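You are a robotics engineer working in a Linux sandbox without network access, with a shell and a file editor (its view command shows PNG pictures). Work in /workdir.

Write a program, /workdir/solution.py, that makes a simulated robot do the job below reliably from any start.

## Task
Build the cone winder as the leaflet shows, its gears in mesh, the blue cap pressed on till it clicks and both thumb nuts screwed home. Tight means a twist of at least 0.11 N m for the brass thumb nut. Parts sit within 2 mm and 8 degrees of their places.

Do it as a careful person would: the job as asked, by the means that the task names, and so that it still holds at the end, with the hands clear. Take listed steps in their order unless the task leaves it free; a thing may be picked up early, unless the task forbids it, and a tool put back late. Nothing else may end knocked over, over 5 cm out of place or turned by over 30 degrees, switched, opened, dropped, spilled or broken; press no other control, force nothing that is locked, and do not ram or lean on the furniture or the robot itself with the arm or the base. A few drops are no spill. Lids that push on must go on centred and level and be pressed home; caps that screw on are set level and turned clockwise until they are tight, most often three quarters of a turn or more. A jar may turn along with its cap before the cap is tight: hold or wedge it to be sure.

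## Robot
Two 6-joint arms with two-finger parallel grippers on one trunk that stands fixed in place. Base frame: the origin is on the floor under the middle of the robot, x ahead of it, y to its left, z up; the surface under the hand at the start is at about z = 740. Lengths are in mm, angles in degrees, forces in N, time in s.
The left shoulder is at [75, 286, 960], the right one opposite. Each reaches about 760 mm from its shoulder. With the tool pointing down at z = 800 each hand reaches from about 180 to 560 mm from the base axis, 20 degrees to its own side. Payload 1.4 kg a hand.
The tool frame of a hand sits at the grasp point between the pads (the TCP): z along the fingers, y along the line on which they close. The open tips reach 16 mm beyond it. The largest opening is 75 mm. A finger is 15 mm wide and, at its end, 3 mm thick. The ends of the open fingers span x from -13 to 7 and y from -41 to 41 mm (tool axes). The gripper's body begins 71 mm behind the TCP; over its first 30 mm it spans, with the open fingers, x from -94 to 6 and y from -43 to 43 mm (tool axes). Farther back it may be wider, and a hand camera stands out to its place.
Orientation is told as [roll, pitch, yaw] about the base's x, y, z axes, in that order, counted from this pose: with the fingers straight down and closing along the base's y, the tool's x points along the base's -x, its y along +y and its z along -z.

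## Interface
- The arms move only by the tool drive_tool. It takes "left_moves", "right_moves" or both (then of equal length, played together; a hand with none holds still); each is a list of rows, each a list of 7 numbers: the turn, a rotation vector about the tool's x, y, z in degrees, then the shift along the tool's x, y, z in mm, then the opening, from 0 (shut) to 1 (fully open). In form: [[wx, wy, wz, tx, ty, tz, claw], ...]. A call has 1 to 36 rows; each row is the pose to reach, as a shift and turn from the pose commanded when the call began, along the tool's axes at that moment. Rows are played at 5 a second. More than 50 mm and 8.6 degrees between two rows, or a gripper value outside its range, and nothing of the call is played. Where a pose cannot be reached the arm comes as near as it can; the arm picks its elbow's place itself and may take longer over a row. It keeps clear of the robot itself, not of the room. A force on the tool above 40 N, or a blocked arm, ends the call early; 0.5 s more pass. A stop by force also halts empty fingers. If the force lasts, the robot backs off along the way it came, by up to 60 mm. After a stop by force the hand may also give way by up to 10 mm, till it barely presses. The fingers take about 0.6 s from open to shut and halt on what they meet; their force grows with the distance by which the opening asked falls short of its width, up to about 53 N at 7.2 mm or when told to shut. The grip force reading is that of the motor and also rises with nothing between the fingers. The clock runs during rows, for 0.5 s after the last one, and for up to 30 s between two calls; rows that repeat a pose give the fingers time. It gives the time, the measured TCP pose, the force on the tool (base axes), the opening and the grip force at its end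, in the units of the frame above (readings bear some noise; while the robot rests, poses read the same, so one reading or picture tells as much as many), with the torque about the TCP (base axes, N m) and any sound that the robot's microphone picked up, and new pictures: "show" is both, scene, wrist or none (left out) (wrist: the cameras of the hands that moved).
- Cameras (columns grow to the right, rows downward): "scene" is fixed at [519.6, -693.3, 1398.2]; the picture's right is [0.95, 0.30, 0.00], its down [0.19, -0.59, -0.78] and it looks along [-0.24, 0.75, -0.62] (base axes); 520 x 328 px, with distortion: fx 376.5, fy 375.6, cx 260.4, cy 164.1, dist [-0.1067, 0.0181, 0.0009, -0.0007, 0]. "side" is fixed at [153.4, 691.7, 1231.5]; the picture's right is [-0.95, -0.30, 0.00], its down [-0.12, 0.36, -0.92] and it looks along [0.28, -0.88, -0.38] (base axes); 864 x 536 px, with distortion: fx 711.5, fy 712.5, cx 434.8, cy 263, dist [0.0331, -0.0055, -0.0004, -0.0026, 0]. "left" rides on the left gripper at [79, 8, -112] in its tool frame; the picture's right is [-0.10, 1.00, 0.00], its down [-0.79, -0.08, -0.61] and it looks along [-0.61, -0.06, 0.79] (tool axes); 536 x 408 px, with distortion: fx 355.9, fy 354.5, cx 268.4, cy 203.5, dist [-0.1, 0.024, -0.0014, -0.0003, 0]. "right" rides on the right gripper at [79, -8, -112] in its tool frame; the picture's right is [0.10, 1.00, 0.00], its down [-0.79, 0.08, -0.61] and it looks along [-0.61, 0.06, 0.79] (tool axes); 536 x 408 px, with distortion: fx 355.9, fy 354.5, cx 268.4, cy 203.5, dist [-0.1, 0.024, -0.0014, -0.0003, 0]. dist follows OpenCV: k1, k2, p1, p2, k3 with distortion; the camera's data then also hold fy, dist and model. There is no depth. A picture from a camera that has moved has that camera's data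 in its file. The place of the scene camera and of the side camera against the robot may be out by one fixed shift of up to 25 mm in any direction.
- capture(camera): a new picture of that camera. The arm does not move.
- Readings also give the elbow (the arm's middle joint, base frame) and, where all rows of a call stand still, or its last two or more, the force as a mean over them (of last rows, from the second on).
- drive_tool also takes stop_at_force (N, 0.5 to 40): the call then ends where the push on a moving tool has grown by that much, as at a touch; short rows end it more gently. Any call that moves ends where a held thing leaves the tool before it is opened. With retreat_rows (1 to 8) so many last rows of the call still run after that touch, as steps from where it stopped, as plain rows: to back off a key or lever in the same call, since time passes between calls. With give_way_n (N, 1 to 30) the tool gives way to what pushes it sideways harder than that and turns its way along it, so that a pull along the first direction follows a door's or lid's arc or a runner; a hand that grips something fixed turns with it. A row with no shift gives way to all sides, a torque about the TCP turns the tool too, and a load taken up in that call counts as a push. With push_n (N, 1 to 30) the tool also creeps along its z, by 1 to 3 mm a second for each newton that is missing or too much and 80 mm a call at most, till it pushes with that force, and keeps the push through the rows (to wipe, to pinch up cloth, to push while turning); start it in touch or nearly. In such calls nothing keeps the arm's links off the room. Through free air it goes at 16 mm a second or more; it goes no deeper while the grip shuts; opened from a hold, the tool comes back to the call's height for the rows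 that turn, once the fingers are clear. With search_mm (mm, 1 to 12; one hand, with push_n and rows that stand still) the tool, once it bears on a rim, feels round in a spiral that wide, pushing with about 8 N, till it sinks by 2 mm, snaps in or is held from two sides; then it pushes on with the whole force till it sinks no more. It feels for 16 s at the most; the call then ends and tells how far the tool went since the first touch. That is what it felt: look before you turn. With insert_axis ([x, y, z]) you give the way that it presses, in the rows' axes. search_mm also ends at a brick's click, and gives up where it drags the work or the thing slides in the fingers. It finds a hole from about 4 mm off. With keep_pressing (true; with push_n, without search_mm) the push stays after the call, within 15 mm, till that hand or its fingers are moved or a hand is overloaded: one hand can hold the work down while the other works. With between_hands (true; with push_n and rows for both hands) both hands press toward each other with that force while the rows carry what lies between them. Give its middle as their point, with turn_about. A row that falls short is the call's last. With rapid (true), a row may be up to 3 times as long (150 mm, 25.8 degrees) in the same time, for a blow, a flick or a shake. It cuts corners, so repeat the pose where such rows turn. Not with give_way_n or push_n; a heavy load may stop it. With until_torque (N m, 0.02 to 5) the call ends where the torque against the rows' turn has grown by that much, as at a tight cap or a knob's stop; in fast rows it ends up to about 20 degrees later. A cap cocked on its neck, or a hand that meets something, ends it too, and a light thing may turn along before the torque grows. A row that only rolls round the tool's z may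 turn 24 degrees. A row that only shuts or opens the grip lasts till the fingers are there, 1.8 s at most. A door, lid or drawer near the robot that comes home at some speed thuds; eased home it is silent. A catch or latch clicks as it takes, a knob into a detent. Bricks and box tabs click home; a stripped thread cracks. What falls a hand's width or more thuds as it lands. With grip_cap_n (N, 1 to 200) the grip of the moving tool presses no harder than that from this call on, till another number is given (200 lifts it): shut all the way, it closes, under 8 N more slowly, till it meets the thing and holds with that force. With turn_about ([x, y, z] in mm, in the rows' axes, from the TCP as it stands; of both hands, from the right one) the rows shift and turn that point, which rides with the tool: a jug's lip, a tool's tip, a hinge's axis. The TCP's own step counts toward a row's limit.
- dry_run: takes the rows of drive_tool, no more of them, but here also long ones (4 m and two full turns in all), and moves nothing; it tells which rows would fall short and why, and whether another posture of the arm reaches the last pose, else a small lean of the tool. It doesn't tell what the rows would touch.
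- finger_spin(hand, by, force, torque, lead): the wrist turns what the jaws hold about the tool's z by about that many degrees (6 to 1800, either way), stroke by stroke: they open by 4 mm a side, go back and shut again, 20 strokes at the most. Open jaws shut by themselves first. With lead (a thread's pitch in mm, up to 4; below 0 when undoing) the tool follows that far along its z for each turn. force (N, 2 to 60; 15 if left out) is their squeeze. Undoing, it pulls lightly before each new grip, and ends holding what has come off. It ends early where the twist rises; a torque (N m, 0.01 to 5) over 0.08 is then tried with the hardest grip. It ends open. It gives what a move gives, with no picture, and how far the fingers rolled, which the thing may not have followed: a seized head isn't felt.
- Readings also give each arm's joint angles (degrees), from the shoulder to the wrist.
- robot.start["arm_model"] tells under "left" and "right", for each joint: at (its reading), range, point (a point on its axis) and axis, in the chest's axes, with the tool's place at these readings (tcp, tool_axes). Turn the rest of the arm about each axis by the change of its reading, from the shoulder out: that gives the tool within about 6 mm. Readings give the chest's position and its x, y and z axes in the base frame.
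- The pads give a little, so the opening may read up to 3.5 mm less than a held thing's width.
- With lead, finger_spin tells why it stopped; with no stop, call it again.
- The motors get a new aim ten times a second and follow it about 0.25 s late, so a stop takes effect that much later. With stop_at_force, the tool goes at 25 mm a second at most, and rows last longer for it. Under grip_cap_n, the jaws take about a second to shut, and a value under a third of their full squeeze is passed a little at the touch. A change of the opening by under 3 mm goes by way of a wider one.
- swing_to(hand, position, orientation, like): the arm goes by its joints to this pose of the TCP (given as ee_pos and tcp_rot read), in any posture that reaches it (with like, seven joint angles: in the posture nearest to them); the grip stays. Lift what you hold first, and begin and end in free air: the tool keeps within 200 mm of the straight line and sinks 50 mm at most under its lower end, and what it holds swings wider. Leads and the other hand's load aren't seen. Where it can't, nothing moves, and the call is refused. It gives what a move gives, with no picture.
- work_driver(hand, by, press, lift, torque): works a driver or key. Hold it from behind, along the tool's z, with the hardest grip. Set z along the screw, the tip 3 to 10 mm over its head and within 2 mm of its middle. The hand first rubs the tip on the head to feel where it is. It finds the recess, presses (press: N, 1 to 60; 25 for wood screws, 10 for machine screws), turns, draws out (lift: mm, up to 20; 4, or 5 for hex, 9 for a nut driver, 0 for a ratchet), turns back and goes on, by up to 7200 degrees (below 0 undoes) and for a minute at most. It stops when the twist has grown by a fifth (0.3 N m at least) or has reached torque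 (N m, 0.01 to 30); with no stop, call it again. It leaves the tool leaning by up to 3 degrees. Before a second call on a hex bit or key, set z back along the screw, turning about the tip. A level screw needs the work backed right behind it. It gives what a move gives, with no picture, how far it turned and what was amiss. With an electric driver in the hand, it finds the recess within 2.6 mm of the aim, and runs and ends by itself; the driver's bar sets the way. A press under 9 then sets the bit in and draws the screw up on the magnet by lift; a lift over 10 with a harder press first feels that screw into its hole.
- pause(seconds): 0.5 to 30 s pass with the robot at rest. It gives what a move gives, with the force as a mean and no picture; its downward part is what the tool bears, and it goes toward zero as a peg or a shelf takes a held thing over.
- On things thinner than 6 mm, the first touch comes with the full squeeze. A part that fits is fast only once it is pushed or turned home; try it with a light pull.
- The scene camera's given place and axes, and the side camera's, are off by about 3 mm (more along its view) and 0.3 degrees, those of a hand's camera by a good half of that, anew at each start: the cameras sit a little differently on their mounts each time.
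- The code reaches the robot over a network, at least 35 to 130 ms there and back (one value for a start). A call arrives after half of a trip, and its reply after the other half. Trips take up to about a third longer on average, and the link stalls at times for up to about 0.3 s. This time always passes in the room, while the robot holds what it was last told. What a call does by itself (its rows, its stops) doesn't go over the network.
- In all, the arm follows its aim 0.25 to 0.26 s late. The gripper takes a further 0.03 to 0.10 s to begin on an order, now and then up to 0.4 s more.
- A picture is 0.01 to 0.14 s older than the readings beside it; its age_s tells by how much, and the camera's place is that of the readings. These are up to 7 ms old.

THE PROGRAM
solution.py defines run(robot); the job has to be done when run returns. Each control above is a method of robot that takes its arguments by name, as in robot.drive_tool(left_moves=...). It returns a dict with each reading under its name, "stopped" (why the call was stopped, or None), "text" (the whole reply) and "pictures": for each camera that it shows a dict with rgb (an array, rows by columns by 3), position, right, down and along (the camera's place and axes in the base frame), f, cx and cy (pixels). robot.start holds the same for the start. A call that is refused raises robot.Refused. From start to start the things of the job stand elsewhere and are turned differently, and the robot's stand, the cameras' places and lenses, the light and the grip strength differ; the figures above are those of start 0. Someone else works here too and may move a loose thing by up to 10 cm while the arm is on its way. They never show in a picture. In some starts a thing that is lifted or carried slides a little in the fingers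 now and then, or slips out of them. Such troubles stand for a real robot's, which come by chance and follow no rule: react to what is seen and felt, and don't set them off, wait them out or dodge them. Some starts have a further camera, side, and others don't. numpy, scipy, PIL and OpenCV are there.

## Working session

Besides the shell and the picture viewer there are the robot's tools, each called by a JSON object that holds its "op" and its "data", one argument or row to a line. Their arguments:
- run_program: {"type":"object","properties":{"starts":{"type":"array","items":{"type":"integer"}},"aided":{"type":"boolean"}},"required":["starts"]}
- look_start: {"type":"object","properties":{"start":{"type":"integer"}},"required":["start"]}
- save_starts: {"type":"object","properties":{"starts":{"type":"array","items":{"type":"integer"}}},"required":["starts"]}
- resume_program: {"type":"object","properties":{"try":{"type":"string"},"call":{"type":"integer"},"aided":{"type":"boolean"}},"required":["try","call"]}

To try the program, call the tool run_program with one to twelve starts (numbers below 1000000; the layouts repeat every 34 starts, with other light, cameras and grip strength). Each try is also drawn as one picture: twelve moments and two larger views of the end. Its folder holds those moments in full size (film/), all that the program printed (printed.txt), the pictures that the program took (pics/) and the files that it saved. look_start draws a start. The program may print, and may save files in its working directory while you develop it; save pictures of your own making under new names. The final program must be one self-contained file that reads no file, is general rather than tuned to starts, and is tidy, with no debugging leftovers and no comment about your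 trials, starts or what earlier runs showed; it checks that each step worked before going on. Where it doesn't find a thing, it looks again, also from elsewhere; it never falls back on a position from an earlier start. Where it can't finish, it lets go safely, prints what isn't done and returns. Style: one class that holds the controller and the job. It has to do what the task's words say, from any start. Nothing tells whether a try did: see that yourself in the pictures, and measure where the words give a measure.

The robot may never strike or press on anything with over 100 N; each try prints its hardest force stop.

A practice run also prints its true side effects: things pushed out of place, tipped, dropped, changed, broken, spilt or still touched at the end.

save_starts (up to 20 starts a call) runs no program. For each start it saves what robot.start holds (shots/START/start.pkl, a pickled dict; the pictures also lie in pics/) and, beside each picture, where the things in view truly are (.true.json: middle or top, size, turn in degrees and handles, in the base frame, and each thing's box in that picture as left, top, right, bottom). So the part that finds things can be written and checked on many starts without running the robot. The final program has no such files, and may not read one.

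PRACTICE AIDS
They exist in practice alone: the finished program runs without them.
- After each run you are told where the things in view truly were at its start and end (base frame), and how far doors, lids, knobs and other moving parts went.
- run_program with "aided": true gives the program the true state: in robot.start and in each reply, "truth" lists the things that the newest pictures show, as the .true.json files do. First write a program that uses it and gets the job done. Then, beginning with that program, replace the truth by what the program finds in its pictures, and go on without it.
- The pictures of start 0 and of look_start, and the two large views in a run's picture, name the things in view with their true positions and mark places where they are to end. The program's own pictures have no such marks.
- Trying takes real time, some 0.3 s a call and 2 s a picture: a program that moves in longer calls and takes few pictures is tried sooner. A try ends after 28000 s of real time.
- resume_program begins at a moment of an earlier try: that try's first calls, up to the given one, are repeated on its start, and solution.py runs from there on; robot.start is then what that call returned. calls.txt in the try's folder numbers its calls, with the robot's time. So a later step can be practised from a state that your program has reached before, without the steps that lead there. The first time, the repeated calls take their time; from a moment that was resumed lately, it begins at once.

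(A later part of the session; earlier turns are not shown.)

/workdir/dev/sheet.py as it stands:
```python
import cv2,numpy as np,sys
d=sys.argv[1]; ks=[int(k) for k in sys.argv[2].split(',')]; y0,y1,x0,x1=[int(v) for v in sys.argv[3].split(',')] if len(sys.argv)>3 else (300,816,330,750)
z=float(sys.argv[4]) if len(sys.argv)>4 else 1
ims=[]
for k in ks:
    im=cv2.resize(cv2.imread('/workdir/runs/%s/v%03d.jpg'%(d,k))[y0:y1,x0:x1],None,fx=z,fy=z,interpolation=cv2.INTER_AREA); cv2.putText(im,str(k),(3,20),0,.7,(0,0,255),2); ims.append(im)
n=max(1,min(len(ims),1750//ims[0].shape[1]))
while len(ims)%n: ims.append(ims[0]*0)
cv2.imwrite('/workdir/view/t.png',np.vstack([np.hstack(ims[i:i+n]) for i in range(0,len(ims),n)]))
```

```bash
cd /workdir/dev; python sheet.py 026_start58 30,33 200,816,200,900 0.8; cd ../runs; p(){ echo "== $1"; awk -v a="$2" -v b="$3" '$0~a{f=1} f{print} f&&$0~b{exit}' 026_start$1/log.txt | grep -v 'located\|lowered' | sed 's/  */ /g; s/ sd \[.*//' | cut -c1-135; }; p 53 "STEP brass" TROUBLE; p 51 "STEP large" seated;  p 53 "STEP large" seated; p 54 "STEP brass" seated; p 60 "STEP blue" seated
```

```text
== 53
[35 74/170] STEP brass gear
[35 74/176] plan brass gear right 0.00 -96.00 123.69 6.10
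[38 84/188] look 11 r [ 578. -274.6 801. ] h-95.9 t0.1 base False 0.00 0 [0. 0. 0. 0. 0. 0.]
[42 88/194] look 12 r [ 576.5 -278.5 766.2] h-96.0 t0.0 base False 0.00 0 [0. 0. 0. 0. 0. 0.]
[42 88/194] at grip 0.51 [-1. 1.5 -0.1 -0. 0.1 -0. ]
[47 92/201] look 13 r [ 575.1 -277.7 785.9] h-95.9 t-0.2 base False 0.00 0 [0. 0. 0. 0. 0. 0.]
[47 92/201] held 20.50 0.54 106.51 [ 0.1 -0. 0. 0.3 -0. -0.4] T563,-272,769 y-110 t1 f759
[50 107/228] look 14 r [ 567.5 -130.8 833.7] h121.8 t6.9 base True 0.61 71 [-6.5 4.6 0.9 0.8 0.6 0.2]
[50 107/228] held 20.50 0.59 117.75 [-0. -0.1 0.4 0.2 0.3 -0.1] T559,-133,816 y107 t7 f802
[55 117/241] hole 0 0 [ 47.2 -46.4] [ 47.5 -46.9] -24.73
[55 117/241] TROUBLE the brass gear didn't find its place
== 51
[56 112/307] STEP large gear
[56 112/309] plan large gear left 15.00 0.00 0.76 0.67
[59 121/317] look 15 l [479.5 181.2 827.7] h0.3 t-14.8 base False 0.48 16 [ 1.6 -0. 0. -0. 0. 0. ]
[63 125/322] look 16 l [481.1 178.2 769.5] h-0.2 t-15.1 base True 0.59 16 [ 1.4 -1.4 0.7 -0. 0.1 0. ]
[63 125/323] at grip 0.66 [ 0.4 -0. 1.1 -0. 0.1 0.2]
[68 130/329] look 17 l [478.9 179.1 784.5] h0.1 t-14.4 base False 0.26 7 [ 0.4 -1.6 0.6 -0.1 0. -0.1]
[68 130/329] held 25.30 0.68 251.37 [-0.1 -0.1 0. 0.1 0. 0. ] T476,183,776 y-96 t1 f752
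[70 132/334] look 18 l [464.4 25.9 855.7] h6.2 t-14.8 base True 0.72 63 [-0. -0.8 1.6 -0.3 -0.1 -0.1]
[70 132/334] held 25.30 0.67 247.97 [-0.2 -0.1 0.1 -0.1 0.1 -0.1] T463,28,848 y-91 t0 f825
[75 138/343] hole 0 0 [-0.1 -1. ] [-0.2 -1. ] -1.18
[80 144/350] hole 1 0 [-2.5 1.4] [ 0.6 -0.9] -1.51
[82 145/353] look 19 l [463.8 29.5 847.5] h2.3 t-14.6 base True 0.64 59 [-1.6 -3. 1.2 -0.1 -0.1 -0.3]
[82 145/353] held 25.30 0.68 250.32 [ 0. 0. -0. 0. -0. -0.] T462,31,840 y-94 t1 f817
[87 151/361] hole 2 0 [-0.5 0.9] [3.4 1.1] -1.30
[91 156/367] hole 3 0 [-5. -2.8] [-0.9 -0.4] 6.23
[99 166/380] look 20 l [471.9 21.6 830.5] h6.5 t-16.2 base True 0.71 70 [-1.4 -1.2 -0.4 -0.1 0.1 -0.1]
[99 166/381] seated large gear 0.73 245.14 [-0.7 -0. 1.1 0.3 -0. 89.3] T465,26,779 y-91 t0 f756
== 53
[87 163/327] STEP large gear
[87 163/328] plan large gear left 30.00 0.00 -6.19 1.73
[90 175/340] look 21 l [543.4 105.6 829. ] h-0.1 t-29.8 base True 0.81 29 [-2.1 5.6 -1.6 0.4 -0. 0.2]
[90 175/341] plan large gear left 30.00 18.00 -36.43 2.00
[92 178/345] look 22 l [546.7 104.9 828.1] h18.1 t-30.2 base False 0.68 14 [-0.4 -1.8 -0.5 -0.2 -0.1 -0.1]
[98 184/353] look 23 l [562.3 111. 767.8] h18.1 t-30.0 base False 0.29 5 [ 0. -0.4 0.1 0. -0.1 0. ]
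[98 184/353] at grip 0.62 [ 0.5 -2.1 3.2 -0.1 -0. -0.1]
[103 189/362] look 24 l [556.9 111.3 779.8] h18.0 t-28.6 base False 0.16 3 [0.6 0.1 1.2 0. 0.1 0. ]
[103 189/362] held 25.20 0.67 281.48 [ 0.2 0. -0.3 0. 0.1 -0.1] T549,117,773 y-126 t2 f748
[105 193/370] look 25 l [520.9 -15.7 851.5] h-35.4 t-28.6 base True 0.73 120 [-0.2 -1.3 2.6 -0.3 -0. -0. ]
[105 193/370] held 25.20 0.66 276.65 [-0. -0. -0. 0. 0. -0.] T513,-16,847 y-180 t1 f823
[110 199/379] hole 0 0 [-0.6 -0.1] [ 1.4 -2. ] 0.37
[114 204/386] hole 1 0 [ 1.2 -0.7] [ 3.9 -2.1] 0.40
[116 205/390] look 26 l [523.2 -20.7 842.7] h-31.1 t-29.6 base True 0.70 117 [-1. -1.8 0.8 -0.1 -0.1 -0.1]
[116 205/390] held 25.20 0.68 286.70 [-0. 0. 0. -0. -0. -0.] T515,-21,838 y-175 t0 f815
[119 209/395] hole 2 0 [-1.2 1.5] [ 3.3 -1.7] 0.28
[123 214/402] hole 3 0 [-2.5 -1.2] [-1.2 -1.8] 5.61
[132 226/418] look 27 l [509.8 -14. 832.7] h-35.7 t-30.4 base True 0.77 131 [-1.5 -0.7 -1. -0. 0.1 -0.1]
[132 226/419] seated large gear 0.73 272.60 [ 0.2 -0.2 -0. 0.2 0. 0.2] T515,-24,779 y180 t0 f756
== 54
[36 84/259] STEP brass gear
[36 84/261] plan brass gear right 10.00 6.00 70.90 2.76
[39 91/269] look 12 r [ 552.9 -234.6 802.8] h6.3 t-10.5 base False 0.63 12 [-0.3 0.3 0.1 0. 0. 0. ]
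[43 95/275] look 13 r [ 550. -234.3 767.5] h5.9 t-9.8 base False 0.68 7 [ 0.2 -0.1 -0. -0. -0. -0. ]
[43 95/275] at grip 0.46 [ 1.1 0.1 0.8 0. -0.2 0.1]
[47 98/282] look 14 r [ 551.8 -232.3 787.9] h6.1 t-9.9 base False 0.62 11 [-0. 0.3 0.2 0. 0. 0. ]
[47 98/282] held 20.70 0.50 105.15 [-0.5 0. 0.1 -0.1 0.3 -0.1] T542,-232,769 y-95 t0 f760
[49 105/293] look 15 r [474.1 -36.3 822.6] h72.1 t-9.8 base True 0.73 137 [ 1.7 -0.6 0.8 0.5 0. -0.2]
[49 105/293] held 20.70 0.48 86.04 [ 0. 0.1 -0.1 0.2 -0.1 0. ] T464,-35,804 y-29 t0 f794
[54 111/302] hole 0 0 [ 1.7 -0.9] [ 1.7 -0.8] -2.01
[58 116/311] hole 1 0 [-0.8 -1.2] [-0.2 0.1] -2.00
[60 117/314] look 16 r [474.8 -38.7 816.1] h69.2 t-9.8 base True 0.79 142 [-0.7 0.3 0.2 0. -0. 0.1]
[60 117/314] held 20.70 0.47 81.39 [-0.1 -0. -0. 0. 0.1 -0.1] T465,-38,798 y-32 t0 f788
[63 121/320] hole 2 0 [-1.4 -0.6] [-0.5 2.6] 6.18
[71 130/332] look 17 r [476.2 -36.3 801.5] h69.4 t-10.0 base True 0.79 150 [-0.2 0.6 -0. 0. -0. 0. ]
[71 130/333] seated brass gear 0.60 82.33 [ 0.4 0.1 0.8 -0.3 0.2 78.2] T465,-35,765 y-32 t0 f756
== 60
[109 184/406] STEP blue cap
[109 184/408] plan blue cap right 5.00 72.00 36.00 3.56
[112 193/417] look 27 r [250.5 38.5 795.2] h71.5 t-5.8 base False 0.06 0 [-0. -0. -0. -0. 0. -0.]
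[116 197/422] look 28 r [252.7 38.8 762.9] h72.2 t-5.0 base False 0.00 0 [0. 0. 0. 0. 0. 0.]
[116 197/422] at grip 0.47 [-1.7 0.2 1. 0. 0.2 -0.2]
[119 199/427] look 29 r [252.7 37.3 780.7] h72.1 t-4.5 base False 0.00 0 [0. 0. 0. 0. 0. 0.]
[119 199/427] held 16.80 0.60 17.58 [-0.1 0.4 0.1 0.2 -0. -0. ] T261,32,765 y-96 t1 f758
[121 202/434] look 30 r [457.4 -83.3 820.2] h35.7 t-5.2 base True 0.79 144 [ 0.1 0.5 -0.8 0.1 0.1 -0.1]
[121 202/434] held 16.80 0.59 17.35 [ 0.1 0. -0.1 0.1 -0.1 0. ] T466,-87,809 y-133 t1 f802
[124 207/439] hole 0 0 [-1.6 -1.9] [-1.7 -0.8] 0.48
[128 212/446] hole 1 0 [-2.2 -0.6] [0.2 0.6] 0.97
[130 213/449] look 31 r [454.5 -82.6 810. ] h36.2 t-4.7 base True 0.79 149 [-0.3 0.5 0.4 -0. 0. 0.1]
[130 213/449] held 16.80 0.58 16.99 [ 0.1 0.1 -0.1 0.1 0. -0. ] T463,-86,799 y-132 t1 f792
[135 219/457] hole 2 0 [ 0.2 -1.2] [ 0.8 -0.2] 7.98
[137 222/461] ROBOT ['heard: snap']
[142 228/468] look 32 r [455.3 -82. 833.8] h35.8 t-5.0 base True 0.79 134 [ 0.7 -0.9 -0.2 0. 0. -0. ]
[142 228/468] seated blue cap 0.69 29.78 [ 0.1 -0.2 0.1 -0. 0. -36.2] T465,-85,782 y-132 t0 f776
```

View /workdir/view/t.png

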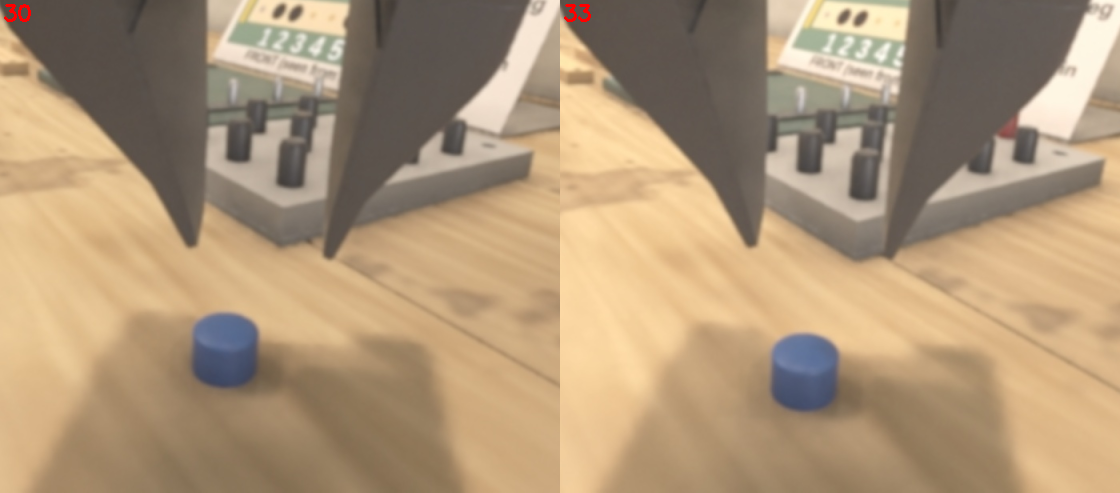

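```bash
cd /workdir/dev; ls; wc -l src/*.py; cat build.py; cat hook.py; cat x16.py
```

```text
_sol.py
ba.pkl
ba.py
ba2.pkl
ba2.py
base.py
bases.pkl
brief.py
build.py
cal.py
cal0.pkl
cal2.py
cal3.py
calq.py
common.py
d0.txt
d1.txt
det0.pkl
det1.pkl
detect.py
dims.py
e_job_v1.bak
ed.py
ev1.pkl
ev1.py
ev2.py
ev3.py
ev4.py
ev5.py
fing.py
holetest.py
hook.py
kin.py
lag.py
lag2.py
lag3.py
last.sh
lib.py
planall.py
replay.py
sheet.py
src
stiff.py
t1.py
t2.py
t3.py
t4.py
t5.py
tones.py
vis.py
x1.py
x10.py
x11.py
x12.py
x13.py
x14.py
x15.py
x16.py
x2.py
x3.py
x4.py
x5.py
x6.py
x7.py
x8.py
x9.py
  251 src/a_geometry.py
  233 src/b_pictures.py
  161 src/c_models.py
  130 src/d_arms.py
  806 src/e_job.py
 1581 total
import glob,sys
def source(dev=None):
    s=''.join(open(f).read() for f in sorted(glob.glob('/workdir/dev/src/*.py')))
    if dev: s+='\n\n'+open('/workdir/dev/hook.py').read()+'\n\n'+open('/workdir/dev/'+dev).read()
    return s
if __name__=='__main__':
    open('/workdir/solution.py','w').write(source(*sys.argv[1:]))
import pickle, time, os, traceback, base64, zlib
np.set_printoptions(precision=1, suppress=True, linewidth=200)


RESUME = None


class Proxy:
    def __init__(s, robot, owner):
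        s.r, s.o, s.start, s.Refused, s.n, s.log = robot, owner, robot.start, robot.Refused, 0, []

    def __getattr__(s, name):
        def call(**kw):
            s.o.flush()
            r = getattr(s.r, name)(**kw)
            s.n += 1
            s.log.append((name, kw, r))
            if 'truth' in r: s.o.truth = r['truth']
            if 'time' in r:
                s.o.t = r['time']
                extra = [l for l in r['text'].split('\n') if not l.startswith(('time', 'left_', 'right_', 'chest', 'left joints', 'right joints', 'truth'))]
                extra = [l[:110] for l in extra if not l.startswith('stops so far')]
                if extra or r.get('stopped'): s.o.note('  ROBOT', extra)
            return r
        return call


class Dev(WinderBuilder):
    def __init__(s, robot):
        s.pending, s.count, s.t, s.truth, s.t0 = None, 0, 0, [], time.time()
        s.file = open('log.txt', 'w'); s.views = []
        if RESUME:
            s.robot = Proxy(robot, s); s.restore('/workdir/runs/%s/ck_%s.pkl' % RESUME); s.reply = robot.start
        else:
            super().__init__(Proxy(robot, s))

    def note(s, *things):
        text = ' '.join('%.2f' % t if isinstance(t, (float, np.floating)) else str(t) for t in things)
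        s.file.write('[%d %.0f/%.0f] %s\n' % (s.robot.n, s.t, time.time() - s.t0, text)); s.file.flush()

    def look(s, arm, *a, **k):
        v = super().look(arm, *a, **k)
        s.count += 1; s.pending = v; v.call = len(s.robot.log) - 1; f = getattr(v, 'base_fit', None)
        s.note('  look', s.count, arm.side[0], v.tool[:3, 3], 'h%.1f t%.1f' % (heading_of(v.tool), tilt_of(v.tool)),
               *(('base', v.on_base, f.support, int(f.count), offset(s.base, f.pose), 'sd', np.sqrt(np.diag(f.spread))[:3]) if f else ()))
        return v

    def flush(s):
        v, s.pending = s.pending, None
        if v is None: return
        s.views.append(dict(n=s.count, call=v.call, lens=v.lens, eye=v.eye, tool=v.tool, gap=v.gap, side=v.arm.side, on_base=v.on_base, base=s.base, truth=s.truth, blockers=v.blockers,
            parts=[(p.kind.name, p.pose) for p in s.parts], held=(v.arm.held.part.kind.name, v.tool @ v.arm.held.pose) if v.arm.held else None))
        im = cv2.resize(v.smooth, None, fx=2, fy=2, interpolation=cv2.INTER_CUBIC)
        im = np.clip(255 * (np.maximum(im, 0) / 255.) ** .7, 0, 255).astype(np.uint8)
        things = [(m, p, (0, 255, 255)) for m, p in s.standing()]
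        if v.arm.held: things.append((v.arm.held.part.kind.model, v.tool @ v.arm.held.pose, (255, 0, 255)))
        for m, p, col in things:
            others = [h for mm, pp, _ in things if pp is not p for h in placed(mm.hulls, pp)]
            for u in sight(v, m, p, others).pixels: cv2.circle(im, tuple(np.int32(np.round(u * 2 + .5))), 1, col, -1)
        im = np.ascontiguousarray(im[::-1, ::-1, ::-1]); cv2.putText(im, str(s.count), (5, 30), 0, 1, (0, 0, 255), 2)
        cv2.imwrite('v%03d.jpg' % s.count, im)

    def true_of(s, kind):
        key = {'small gear': 'small', 'brass gear': 'brass g', 'large gear': 'large', 'crank': 'crank', 'cone plate': 'cone p', 'blue cap': 'blue', 'cone': 'winding', 'thumb nut': 'brass t', 'yarn guide': 'yarn'}[kind.name]
        return 'T' + ';'.join('%d,%d,%d y%d t%d f%d' % (*t['centre'], t['yaw'], t['tilt'], t['foot_top_z'][0]) for t in s.truth if t['name'].startswith(key))

    def checkpoint(s, name):
        state = {k: v for k, v in s.__dict__.items() if k not in ('robot', 'file', 'pending', 'reply', 't0', 'truth', 'views') and not callable(v)}
        kinds = [p.kind for p in s.parts]; state['calls'] = s.robot.n
        for p in s.parts: p.kind = None
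        pickle.dump(state, open('ck_%s.pkl' % name, 'wb'))
        for p, k in zip(s.parts, kinds): p.kind = k
        s.note('CHECKPOINT', name)

    def restore(s, path):
        s.__dict__.update(pickle.load(open(path, 'rb')))
        for p, k in zip(s.parts, KINDS): p.kind = k
        s.robot.n = s.calls if 'calls' in s.__dict__ else 0



def run(robot):
    w = Dev(robot)
    try:
        experiment(w)
    except Exception:
        print(traceback.format_exc()[-1500:]); w.note(traceback.format_exc())
    w.flush()
    pickle.dump((robot.start, w.robot.log), open('log.pkl', 'wb'))
    pickle.dump(w.views, open('views.pkl', 'wb'))
def experiment(w):
    steps, begin = w.steps, w.begin
    def wrapped():
        def one(name, step):
            def go():
                w.note('STEP', name); step(); w.checkpoint(name.replace(' ', '_'))
            return go
        return {name: one(name, step) for name, step in steps().items()}
    def begun():
        begin(); w.checkpoint('survey')
    w.steps, w.begin = wrapped, begun
    w.build()
    print('end', w.t)
```

```bash
cd /workdir/dev; cat src/a_geometry.py src/b_pictures.py
```

```text
"""Builds the cone winder with two soft arms, guided by the cameras on the hands.

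Lengths are in mm and angles in degrees. Poses are 4 x 4 matrices in the robot's base frame.
"""
from types import SimpleNamespace as Record

import cv2
import numpy as np
from scipy.spatial import ConvexHull


# ---------------------------------------------------------------- rigid motions

def turn(vector):
    """Rotation matrix of a rotation vector."""
    return cv2.Rodrigues(np.radians(np.asarray(vector, float)))[0]


def turn_of(matrix):
    """Rotation vectors of rotation matrices."""
    axis = (matrix[..., [2, 0, 1], [1, 2, 0]] - matrix[..., [1, 2, 0], [2, 0, 1]]) / 2
    sine = np.linalg.norm(axis, axis=-1, keepdims=True)
    cosine = (np.trace(matrix, axis1=-2, axis2=-1)[..., None] - 1) / 2
    return axis / np.maximum(sine, 1e-12) * np.degrees(np.arctan2(sine, cosine))


def frame(place=(0, 0, 0), axes=None):
    pose = np.eye(4)
    pose[:3, 3] = place
    if axes is not None:
        left, _, right = np.linalg.svd(axes)
        pose[:3, :3] = left @ right
    return pose


def upright(place=(0, 0, 0), yaw=0.0):
    return frame(place, turn([0, 0, yaw]))


def inverse(pose):
    return np.linalg.inv(pose)


def carry(pose, points):
    """Points taken through a pose, or rows of points through each of an array of poses."""
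    place = pose[:3, 3] if pose.ndim == 2 else pose[:, None, :3, 3]
    return np.asarray(points, float) @ np.swapaxes(pose[..., :3, :3], -1, -2) + place


def nudge(pose, step):
    """The pose shifted by step[:3] and turned about its own origin by step[3:], along the outer axes."""
    return frame(pose[:3, 3] + step[:3], turn(step[3:]) @ pose[:3, :3])


def offset(pose, other):
    """The step that nudges pose to other."""
    rotation = other[..., :3, :3] @ np.swapaxes(pose[..., :3, :3], -1, -2)
    return np.concatenate([other[..., :3, 3] - pose[..., :3, 3], turn_of(rotation)], -1)


def raised(pose, height):
    return frame((0, 0, height)) @ pose


def turned(pose, point, yaw):
    """The pose turned about the vertical through a point."""
    return upright(point, yaw) @ frame(-np.asarray(point, float)) @ pose


def yaw_of(pose):
    return np.degrees(np.arctan2(pose[1, 0] - pose[0, 1], pose[0, 0] + pose[1, 1]))


def lean_of(pose):
    return np.degrees(np.arccos(np.clip(pose[2, 2], -1, 1)))


def wrap(angle, period=360.0):
    return (angle + period / 2) % period - period / 2


def spread_of(*sigmas):
    return np.diag(np.square(np.array(sigmas, float)))


# ---------------------------------------------------------------- shapes

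def circle(count):
    angles = np.arange(count) * 2 * np.pi / count
    return np.c_[np.cos(angles), np.sin(angles)]


def hull(points):
    """Half spaces, as rows (normal, offset), whose meet is the convex hull of the points."""
    return np.unique(ConvexHull(points).equations.round(4), axis=0)


def prism(foot, top, low, high):
    return np.r_[np.c_[foot, np.full(len(foot), low)], np.c_[top, np.full(len(top), high)]]


def drum(radius, low, high, top=None, at=(0, 0), rims=(True, True), sign=0, trust=1.0):
    """An upright cylinder or cone. sign tells if it is redder (1) or less red (-1) than what lies around it."""
    top = radius if top is None else top
    return Record(kind="drum", radius=radius, top=top, low=low, high=high, at=np.array(at, float), rims=rims, sign=sign,
                  trust=trust, corners=prism(at + radius * circle(14), at + top * circle(14), low, high))


def block(half_x, half_y, low, high, at=(0, 0), rounded=False, sign=0, trust=1.0):
    """An upright box. A rounded one shows no edges but its silhouette."""
    outline = np.array(at, float) + np.array([[1, -1], [1, 1], [-1, 1], [-1, -1]]) * [half_x, half_y]
    return Record(kind="block", half=np.array([half_x, half_y]), at=np.array(at, float), outline=outline, low=low,
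                  high=high, rounded=rounded, sign=sign, trust=trust, corners=prism(outline, outline, low, high))


def teeth(count, flank, high):
    """A gear rim with a tooth along x. flank lists the radius and half width of a tooth from its root to its tip."""
    side = np.array([(radius, -half) for radius, half in flank] + flank[::-1])
    outline = np.vstack([side @ turn([0, 0, 360 * k / count])[:2, :2].T for k in range(count)])
    root = flank[0][0] * circle(14)
    return Record(kind="teeth", count=count, outline=outline, radius=flank[-1][0], top=flank[-1][0], at=np.zeros(2), low=0.0,
                  high=high, rounded=False, sign=0, trust=1.0, corners=prism(root, root, 0, high))


def mark(solid):
    """Only the top outline of a solid: a hole's mouth or a flat patch."""
    solid.corners = None
    return solid


def line(points, outward):
    """A free edge through the points."""
    points = np.array(points, float)
    return Record(kind="line", points=points, outward=np.tile(outward, (len(points) - 1, 1)), sign=0, trust=1.0,
                  corners=None)


def shape(*solids):
    return Record(solids=solids, hulls=[hull(solid.corners) for solid in solids if solid.corners is not None])


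def strokes(starts, ends, outward, spacing, sign):
    """Sample straight edges. Each row holds a point, its tangent, the outward direction and the sign."""
    lengths = np.linalg.norm(ends - starts, axis=1)
    counts = np.maximum(np.round(lengths / spacing), 1).astype(int)
    index = np.repeat(np.arange(len(starts)), counts)
    share = (np.arange(len(index)) - np.repeat(np.cumsum(counts) - counts, counts) + 0.5) / counts[index]
    along = (ends - starts)[index]
    return np.c_[starts[index] + along * share[:, None], along / counts[index, None], outward[index],
                 np.broadcast_to(sign, len(starts))[index]]


def drum_edges(solid, eye, spacing):
    toward = eye[:2] - solid.at
    distance = max(np.linalg.norm(toward), 1e-6)
    bulk = solid.corners is not None
    taper = (solid.top - solid.radius) / max(solid.high - solid.low, 1e-6)
    limit = (solid.radius + taper * (eye[2] - solid.low)) / distance
    rows = []
    for radius, height, shown, open_to_eye in ((solid.radius, solid.low, solid.rims[0] and bulk, eye[2] < solid.low),
                                               (solid.top, solid.high, solid.rims[1], eye[2] > solid.high)):
        if shown:
            out = circle(max(10, int(2 * np.pi * radius / spacing)))
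            facing = (out @ toward / distance > limit) & bulk
            flat = np.zeros(len(out))
            along = out[:, ::-1] * [-1, 1] * 2 * np.pi * radius / len(out)
            rim = np.c_[solid.at + radius * out, flat + height, along, flat, out, flat,
                        np.where(facing & open_to_eye, 0, solid.sign)]
            rows.append(rim[facing | open_to_eye])
    if bulk and abs(limit) < 1:
        angles = np.arctan2(toward[1], toward[0]) + np.array([-1, 1]) * np.arccos(limit)
        out = np.c_[np.cos(angles), np.sin(angles)]
        ends = prism(solid.at + solid.radius * out, solid.at + solid.top * out, solid.low, solid.high)
        rows.append(strokes(ends[:2], ends[2:], np.c_[out, [0, 0]], spacing, solid.sign))
    return rows


def outline_edges(solid, eye, spacing):
    here, after = solid.outline, np.roll(solid.outline, -1, axis=0)
    out = np.c_[after[:, 1] - here[:, 1], here[:, 0] - after[:, 0], np.zeros(len(here))]
    out /= np.linalg.norm(out, axis=1)[:, None]
    facing = (((eye[:2] - here) * out[:, :2]).sum(1) > 0) & (solid.corners is not None)
    low, high = np.split(prism(here, here, solid.low, solid.high), 2)
    rows = []
    for level, open_to_eye in ((high, eye[2] > solid.high), (low, eye[2] < solid.low and solid.corners is not None)):
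        shown = facing ^ open_to_eye if solid.rounded else facing | open_to_eye
        if open_to_eye or solid.kind == "block":
            sign = np.where(facing & open_to_eye, 0, solid.sign)
            rows.append(strokes(level[shown], np.roll(level, -1, axis=0)[shown], out[shown], spacing, sign[shown]))
    if solid.kind == "teeth":
        facing &= np.minimum(np.hypot(*here.T), np.hypot(*after.T)) > solid.radius - 0.01
    if not solid.rounded:
        before = np.roll(facing, 1)
        seen = facing | before
        back = np.where(facing[:, None], np.roll(out, 1, axis=0), out)
        rows.append(strokes(low[seen], high[seen], back[seen], spacing, np.where(facing & before, 0, solid.sign)[seen]))
    return rows


def hidden(points, eye, hulls, skin=0.0):
    """Which of the points have one of the hulls, grown by skin, between them and the eye."""
    covered = np.zeros(len(points), bool)
    for planes in hulls:
        near = points @ planes[:, :3].T + planes[:, 3] - skin
        far = planes[:, :3] @ eye + planes[:, 3] - skin
        close = ~((near > 0) & (far > 0)).any(1)
        if close.any():
            near = near[close]
            crossing = near / np.where(np.abs(near - far) < 1e-9, 1e-9, near - far)
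            covered[close] |= np.where(near > 0, crossing, 0).max(1) < np.where(far > 0, crossing, 1).min(1)
    return covered


def edges(model, eye, spacing):
    """The edge samples of a shape that an eye (in the shape's own frame) sees, each with its solid's trust."""
    rows = [np.zeros((0, 11))]
    for solid in model.solids:
        if solid.kind == "line":
            found = [strokes(solid.points[:-1], solid.points[1:], solid.outward, spacing, solid.sign)]
        else:
            found = (drum_edges if solid.kind == "drum" else outline_edges)(solid, eye, spacing)
        rows += [np.c_[some, np.full(len(some), solid.trust)] for some in found]
    rows = np.vstack(rows)
    return rows[~hidden(rows[:, :3], eye, model.hulls, -0.3)]


def placed(hulls, pose):
    """Hulls of a shape, taken to where the shape stands."""
    back = inverse(pose)
    return [planes @ back for planes in hulls]


def distance_over(model, points):
    """How far points (in an upright shape's frame) stay from the shape and from all that lies under it."""
    least = np.full(points.shape[:-1], np.inf)
    for solid in model.solids:
        if solid.corners is None:
            continue
        flat = points[..., :2] - solid.at
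        if solid.kind == "block":
            beyond = np.abs(flat) - solid.half
            aside = np.linalg.norm(np.maximum(beyond, 0), axis=-1) + np.minimum(beyond.max(-1), 0)
        else:
            radius = np.interp(points[..., 2], (solid.low, solid.high), (solid.radius, solid.top))
            aside = np.hypot(flat[..., 0], flat[..., 1]) - radius
        above = points[..., 2] - solid.high
        outside = np.hypot(np.maximum(aside, 0), np.maximum(above, 0))
        least = np.minimum(least, outside + np.minimum(np.maximum(aside, above), 0))
    return least


# ---------------------------------------------------------------- pictures

def make_view(picture, eye, blockers=()):
    """A picture with its camera's pose, and the hulls that stand in front of the scene."""
    lens = [float(v) for v in (picture["f"], picture["fy"], picture["cx"], picture["cy"], *picture["dist"][:4])]
    smooth = cv2.GaussianBlur(picture["rgb"].astype(np.float32), (0, 0), 0.7)
    return Record(smooth=smooth, lens=lens, eye=eye, blockers=list(blockers), tones=None, ridges=None)


def project(view, points):
    """Pixels of points; those that lie behind the camera or far outside the picture come out negative."""
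    local = (points - view.eye[:3, 3].astype(points.dtype)) @ view.eye[:3, :3].astype(points.dtype)
    depth = np.maximum(local[..., 2], 1e-3)
    x, y = np.clip(local[..., 0] / depth, -2, 2), np.clip(local[..., 1] / depth, -2, 2)
    fx, fy, cx, cy, k1, k2, p1, p2 = view.lens
    square = x * x + y * y
    gain = 1 + square * (k1 + k2 * square)
    u = fx * (x * gain + 2 * p1 * x * y + p2 * (square + 2 * x * x)) + cx
    v = fy * (y * gain + 2 * p2 * x * y + p1 * (square + 2 * y * y)) + cy
    return np.where((square < 2)[..., None], np.stack([u, v], -1), -1000)


def in_picture(view, pixels, margin=3):
    height, width = view.smooth.shape[:2]
    u, v = pixels[..., 0], pixels[..., 1]
    return (u > margin) & (u < width - 1 - margin) & (v > margin) & (v < height - 1 - margin)


def visible(view, points, blockers=()):
    shown = in_picture(view, project(view, points))
    shown[shown] = ~hidden(points[shown], view.eye[:3, 3], [*view.blockers, *blockers])
    return shown


def sample(image, pixels, method=cv2.INTER_LINEAR):
    """The image's values at rows of pixels; zero outside the picture."""
    pixels = np.ascontiguousarray(pixels, np.float32)
    return np.concatenate([cv2.remap(image, pixels[k:k + 30000], None, method) for k in range(0, len(pixels), 30000)])


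def sight(view, model, pose, blockers=(), apart=4.0):
    """The visible edge samples of a shape at a pose, with their pixels and outward normals in the picture."""
    eye = view.eye[:3, 3]
    rows = edges(model, carry(inverse(pose), eye), apart * np.linalg.norm(eye - pose[:3, 3]) / view.lens[0])
    points = carry(pose, rows[:, :3])
    pixels = project(view, points)
    along = (project(view, points + 0.05 * rows[:, 3:6] @ pose[:3, :3].T) - pixels) / 0.05
    out = project(view, points + 0.1 * rows[:, 6:9] @ pose[:3, :3].T) - pixels
    length = np.linalg.norm(along, axis=1)
    normals = along[:, ::-1] * [1, -1] / np.maximum(length, 1e-9)[:, None]
    normals *= np.where((normals * out).sum(1) < 0, -1, 1)[:, None]
    keep = in_picture(view, pixels) & ~hidden(points, eye, view.blockers, 0.8) & ~hidden(points, eye, blockers, -0.3)
    return Record(local=rows[keep, :3], sign=rows[keep, 9], pixels=pixels[keep], normals=normals[keep],
                  weight=(np.minimum(length / apart, 1) * rows[:, 10])[keep], share=keep.sum() / max(len(keep), 1))


def find_edges(view, seen, reach):
    """For each edge sample, the offset along its normal and the merit of the best edge within reach."""
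    steps = np.arange(-reach - 1.5, reach + 1.6, 0.5)
    across = seen.pixels[:, None] + seen.normals[:, None] * steps[:, None]
    along = (seen.normals[:, ::-1] * [1, -1])[:, None]
    corner = np.array(view.smooth.shape[1::-1]) - 3
    profile = sum(sample(view.smooth, np.clip(across + k * along, 1, corner), cv2.INTER_CUBIC) for k in (-1, 0, 1)) / 3
    change = profile[:, 4:] - profile[:, :-4]
    level = (profile[:, 4:] + profile[:, :-4]).mean(2) / 2
    strength = np.linalg.norm(change, axis=2) * (change[..., 0] * seen.sign[:, None] <= 0)
    before, middle, after = strength[:, :-2], strength[:, 1:-1], strength[:, 2:]
    shift = steps[3:-3] + 0.25 * (before - after) / np.minimum(before - 2 * middle + after, -1e-6)
    contrast = middle / (level[:, 1:-1] + 30)
    merit = contrast ** 2 / (contrast ** 2 + 0.12 ** 2) * ((middle >= before) & (middle > after))
    best = np.argmax(np.sqrt(contrast) * merit * np.exp(-np.square(steps[3:-3] / reach)), axis=1)
    rows = np.arange(len(best))
    return np.clip(shift[rows, best], -reach, reach), merit[rows, best]


def fit(view, model, prior, spread, reaches=(6, 4, 2.5, 2), blockers=(), start=None):
    """Fit a shape's pose to the edges of a picture, given a prior pose with its 6 x 6 covariance.

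    support is the share of the visible outline that lies on edges, count the number of such samples.
    """
    prior_weight = np.linalg.inv(spread)
    pose = prior if start is None else start
    result = Record(pose=pose, spread=spread, support=0.0, count=0.0, share=0.0, surprise=0.0)
    for reach in reaches:
        seen = sight(view, model, pose, blockers)
        if len(seen.local) < 6:
            break
        shift, merit = find_edges(view, seen, reach)
        target = seen.pixels + seen.normals * shift[:, None]
        arms = seen.local @ pose[:3, :3].T
        moved = project(view, (pose[:3, 3] + arms)[:, None] + 0.05 * np.eye(3)) - seen.pixels[:, None]
        slope = (moved * seen.normals[:, None]).sum(2) / 0.05
        slope = np.c_[slope, np.radians(np.cross(arms, slope))]
        for scale in (reach / 2, reach / 3, reach / 4, reach / 4):
            miss = ((target - project(view, carry(pose, seen.local))) * seen.normals).sum(1)
            trust = merit * seen.weight / (1 + (miss / scale) ** 2) ** 2 / max(0.7, scale) ** 2
            weight = slope.T @ (slope * trust[:, None]) + prior_weight
            pose = nudge(pose, np.linalg.solve(weight, slope.T @ (trust * miss) + prior_weight @ offset(pose, prior)))
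        count = (merit * seen.weight * np.exp(-np.square(miss))).sum()
        step = offset(prior, pose)
        result = Record(pose=pose, spread=np.linalg.inv(weight), support=count / seen.weight.sum(), count=count,
                        share=seen.share, surprise=step @ prior_weight @ step)
    return result


def depth_spread(view, pose, sigma):
    """The covariance of a pose that is unsure only in its distance from the camera."""
    ray = np.r_[pose[:3, 3] - view.eye[:3, 3], 0, 0, 0]
    return np.outer(ray, ray) * sigma ** 2 / (ray @ ray)


def best_fit(view, model, priors, spread, reaches=(4, 2.5, 2), blockers=()):
    return max((fit(view, model, prior, spread, reaches, blockers) for prior in priors), key=lambda result: result.support)


def turn_square(view, gear, pose, blockers):
    """A gear's pose turned by as many teeth as bring its square onto the edges of a picture."""
    rim, _, square = gear.model.solids[:3]
    poses = [pose @ upright(yaw=wrap(360 * tooth / rim.count, 180)) for tooth in range(int(rim.count * gear.period / 360))]
    return max(poses, key=lambda pose: fit(view, shape(square), pose, spread_of(0.5, 0.5, 0.5, 0.1, 0.1, 0.3), (2, 2),
                                           blockers).support)


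def ridges(view):
    """Per pixel, the direction of an edge as a vector of doubled angle, of a length up to 1 for a clear edge."""
    if view.ridges is None:
        across, down = (cv2.Sobel(view.smooth, cv2.CV_32F, *order) / 4 / (view.smooth.mean(2, keepdims=True) + 30)
                        for order in ((1, 0), (0, 1)))
        xx, xy, yy = (across * across).sum(2), (across * down).sum(2), (down * down).sum(2)
        field = np.dstack([xx - yy, 2 * xy]) / (xx + yy + 0.15 ** 2)[..., None]
        view.ridges = cv2.GaussianBlur(field.astype(np.float32), (0, 0), 0.7)
    return view.ridges


def match(view, model, pose, shifts, blockers=()):
    """How well a shape's outline lies on edges, for the pose moved by each of the shifts."""
    seen = sight(view, model, pose, blockers, apart=5.0)
    if len(seen.local) < 6:
        return np.zeros(len(shifts))
    some = slice(None, None, len(seen.local) // 120 + 1)
    (x, y), weight = seen.normals[some].T, seen.weight[some]
    points = carry(pose, seen.local[some]).astype(np.float32) + shifts[:, None].astype(np.float32)
    field = sample(ridges(view), project(view, points))
    return (field[..., 0] @ (weight * (x * x - y * y)) + field[..., 1] @ (weight * 2 * x * y)) / weight.sum()


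def tones(view):
    """Per pixel, the brightness and two colour ratios as logarithms, counted from those of the table."""
    if view.tones is None:
        mix = np.array([[1 / 3, 1, 0], [1 / 3, -1, 1], [1 / 3, 0, -1]], np.float32)
        image = np.log(view.smooth + 10) @ mix
        points = table_grid(*middle_and_half(BENCH), 8)
        points = points[visible(view, points)]
        values = sample(image, project(view, points)[:, None])[:, 0] if len(points) > 50 else image.reshape(-1, 3)
        warm = values[:, 1] + values[:, 2] > np.percentile(values[:, 1] + values[:, 2], 30)
        view.tones = image - np.median(values[warm], axis=0)
    return view.tones


def table_grid(middle, half, step):
    x, y = np.meshgrid(*[np.arange(-reach, reach + 1e-6, step) + at for at, reach in zip(middle, half)])
    return np.c_[x.ravel(), y.ravel(), np.full(x.size, TABLE)]


def tone_at(view, kind, places):
    """The colour that a part's top would show at each of the places."""
    radius, height = kind.patch
    points = (places[:, None] + np.c_[radius * circle(7), np.full(7, height)]).astype(np.float32)
    return np.median(sample(tones(view), project(view, points)), axis=1)


def tone_miss(view, kind, places):
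    return np.square((tone_at(view, kind, places) - kind.tone[0]) / kind.tone[1]).sum(1)


def candidates(view, kind, middle, half, stances, count):
    """Poses within a rectangle of the table at which colour and outline suggest a part, with their colour misses."""
    step = kind.grain * np.clip(np.linalg.norm(view.eye[:3, 3] - [*middle, TABLE]) / view.lens[0], 0.5, 1.0)
    places = table_grid(middle, half, step)
    places = places[visible(view, places + [0, 0, kind.patch[1]])]
    if not len(places):
        return []
    misses = tone_miss(view, kind, places)
    likely = np.argsort(misses)[:min(int((misses < 25).sum()), 150000 // len(stances))]
    places, misses = places[likely], misses[likely]
    scores = np.zeros((len(places), len(stances)))
    cells = np.unique(places[:, :2] // 70, axis=0, return_inverse=True)[1].ravel()
    for cell in np.unique(cells):
        inside = cells == cell
        centre = places[inside].mean(0)
        for column, stance in enumerate(stances):
            scores[inside, column] = match(view, kind.model, frame(centre) @ stance, places[inside] - centre)
    best = scores.max(1, initial=-1) - 0.005 * misses
    found = []
    while len(found) < count and best.max(initial=0) > 0:
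        index = np.argmax(best)
        found.append((frame(places[index]) @ stances[np.argmax(scores[index])], misses[index]))
        best[np.linalg.norm(places - places[index], axis=1) < 12] = -1
    return found


def search_part(view, kind, middle, half, blockers=(), count=3):
    """Fits of a part that stands on the table within a rectangle, the best first."""
    stances = [upright(yaw=yaw) for yaw in kind.yaws]
    found = []
    for pose, miss in candidates(view, kind, middle, half, stances, count):
        slack = np.linalg.norm(view.eye[:3, 3] - pose[:3, 3]) / 300
        result = fit(view, kind.model, pose, spread_of(6, 6, 3 * slack, slack, slack, 8), (4, 3, 2, 2), blockers)
        result.kind, result.score = kind, result.support * min(1, 0.3 + result.share) - 0.008 * miss
        found.append(result)
    return sorted(found, key=lambda result: -result.score)


def search_table(view, kinds, blockers):
    """Sightings of parts anywhere on the table. Of two at one place, the one that explains more of the picture stays."""
    found = [result for kind in kinds for result in search_part(view, kind, *middle_and_half(BENCH), blockers, 4)]
    return [one for one in found if one.score > one.kind.least and not any(
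        np.linalg.norm(offset(one.pose, other.pose)[:2]) < 18
        and other.count * other.support ** 2 > one.count * one.support ** 2 for other in found)]


def search_base(view):
    """The best fit of the base anywhere on the table, for a camera that may be several degrees off."""
    stances = [upright((0, 0, lift), yaw) for yaw in (-6, -3, 0, 3, 6) for lift in (-24, -12, 0, 12, 24)]
    fits = [fit(view, BASE.model, pose, spread_of(20, 20, 20, 4, 4, 4), (12, 8, 6, 4, 3, 2))
            for pose, _ in candidates(view, BASE, *middle_and_half(BENCH), stances, 6)]
    return max(fits, key=lambda result: result.support * result.count, default=None)


def middle_and_half(bounds):
    return np.mean(bounds, axis=1), np.ptp(bounds, axis=1) / 2
```

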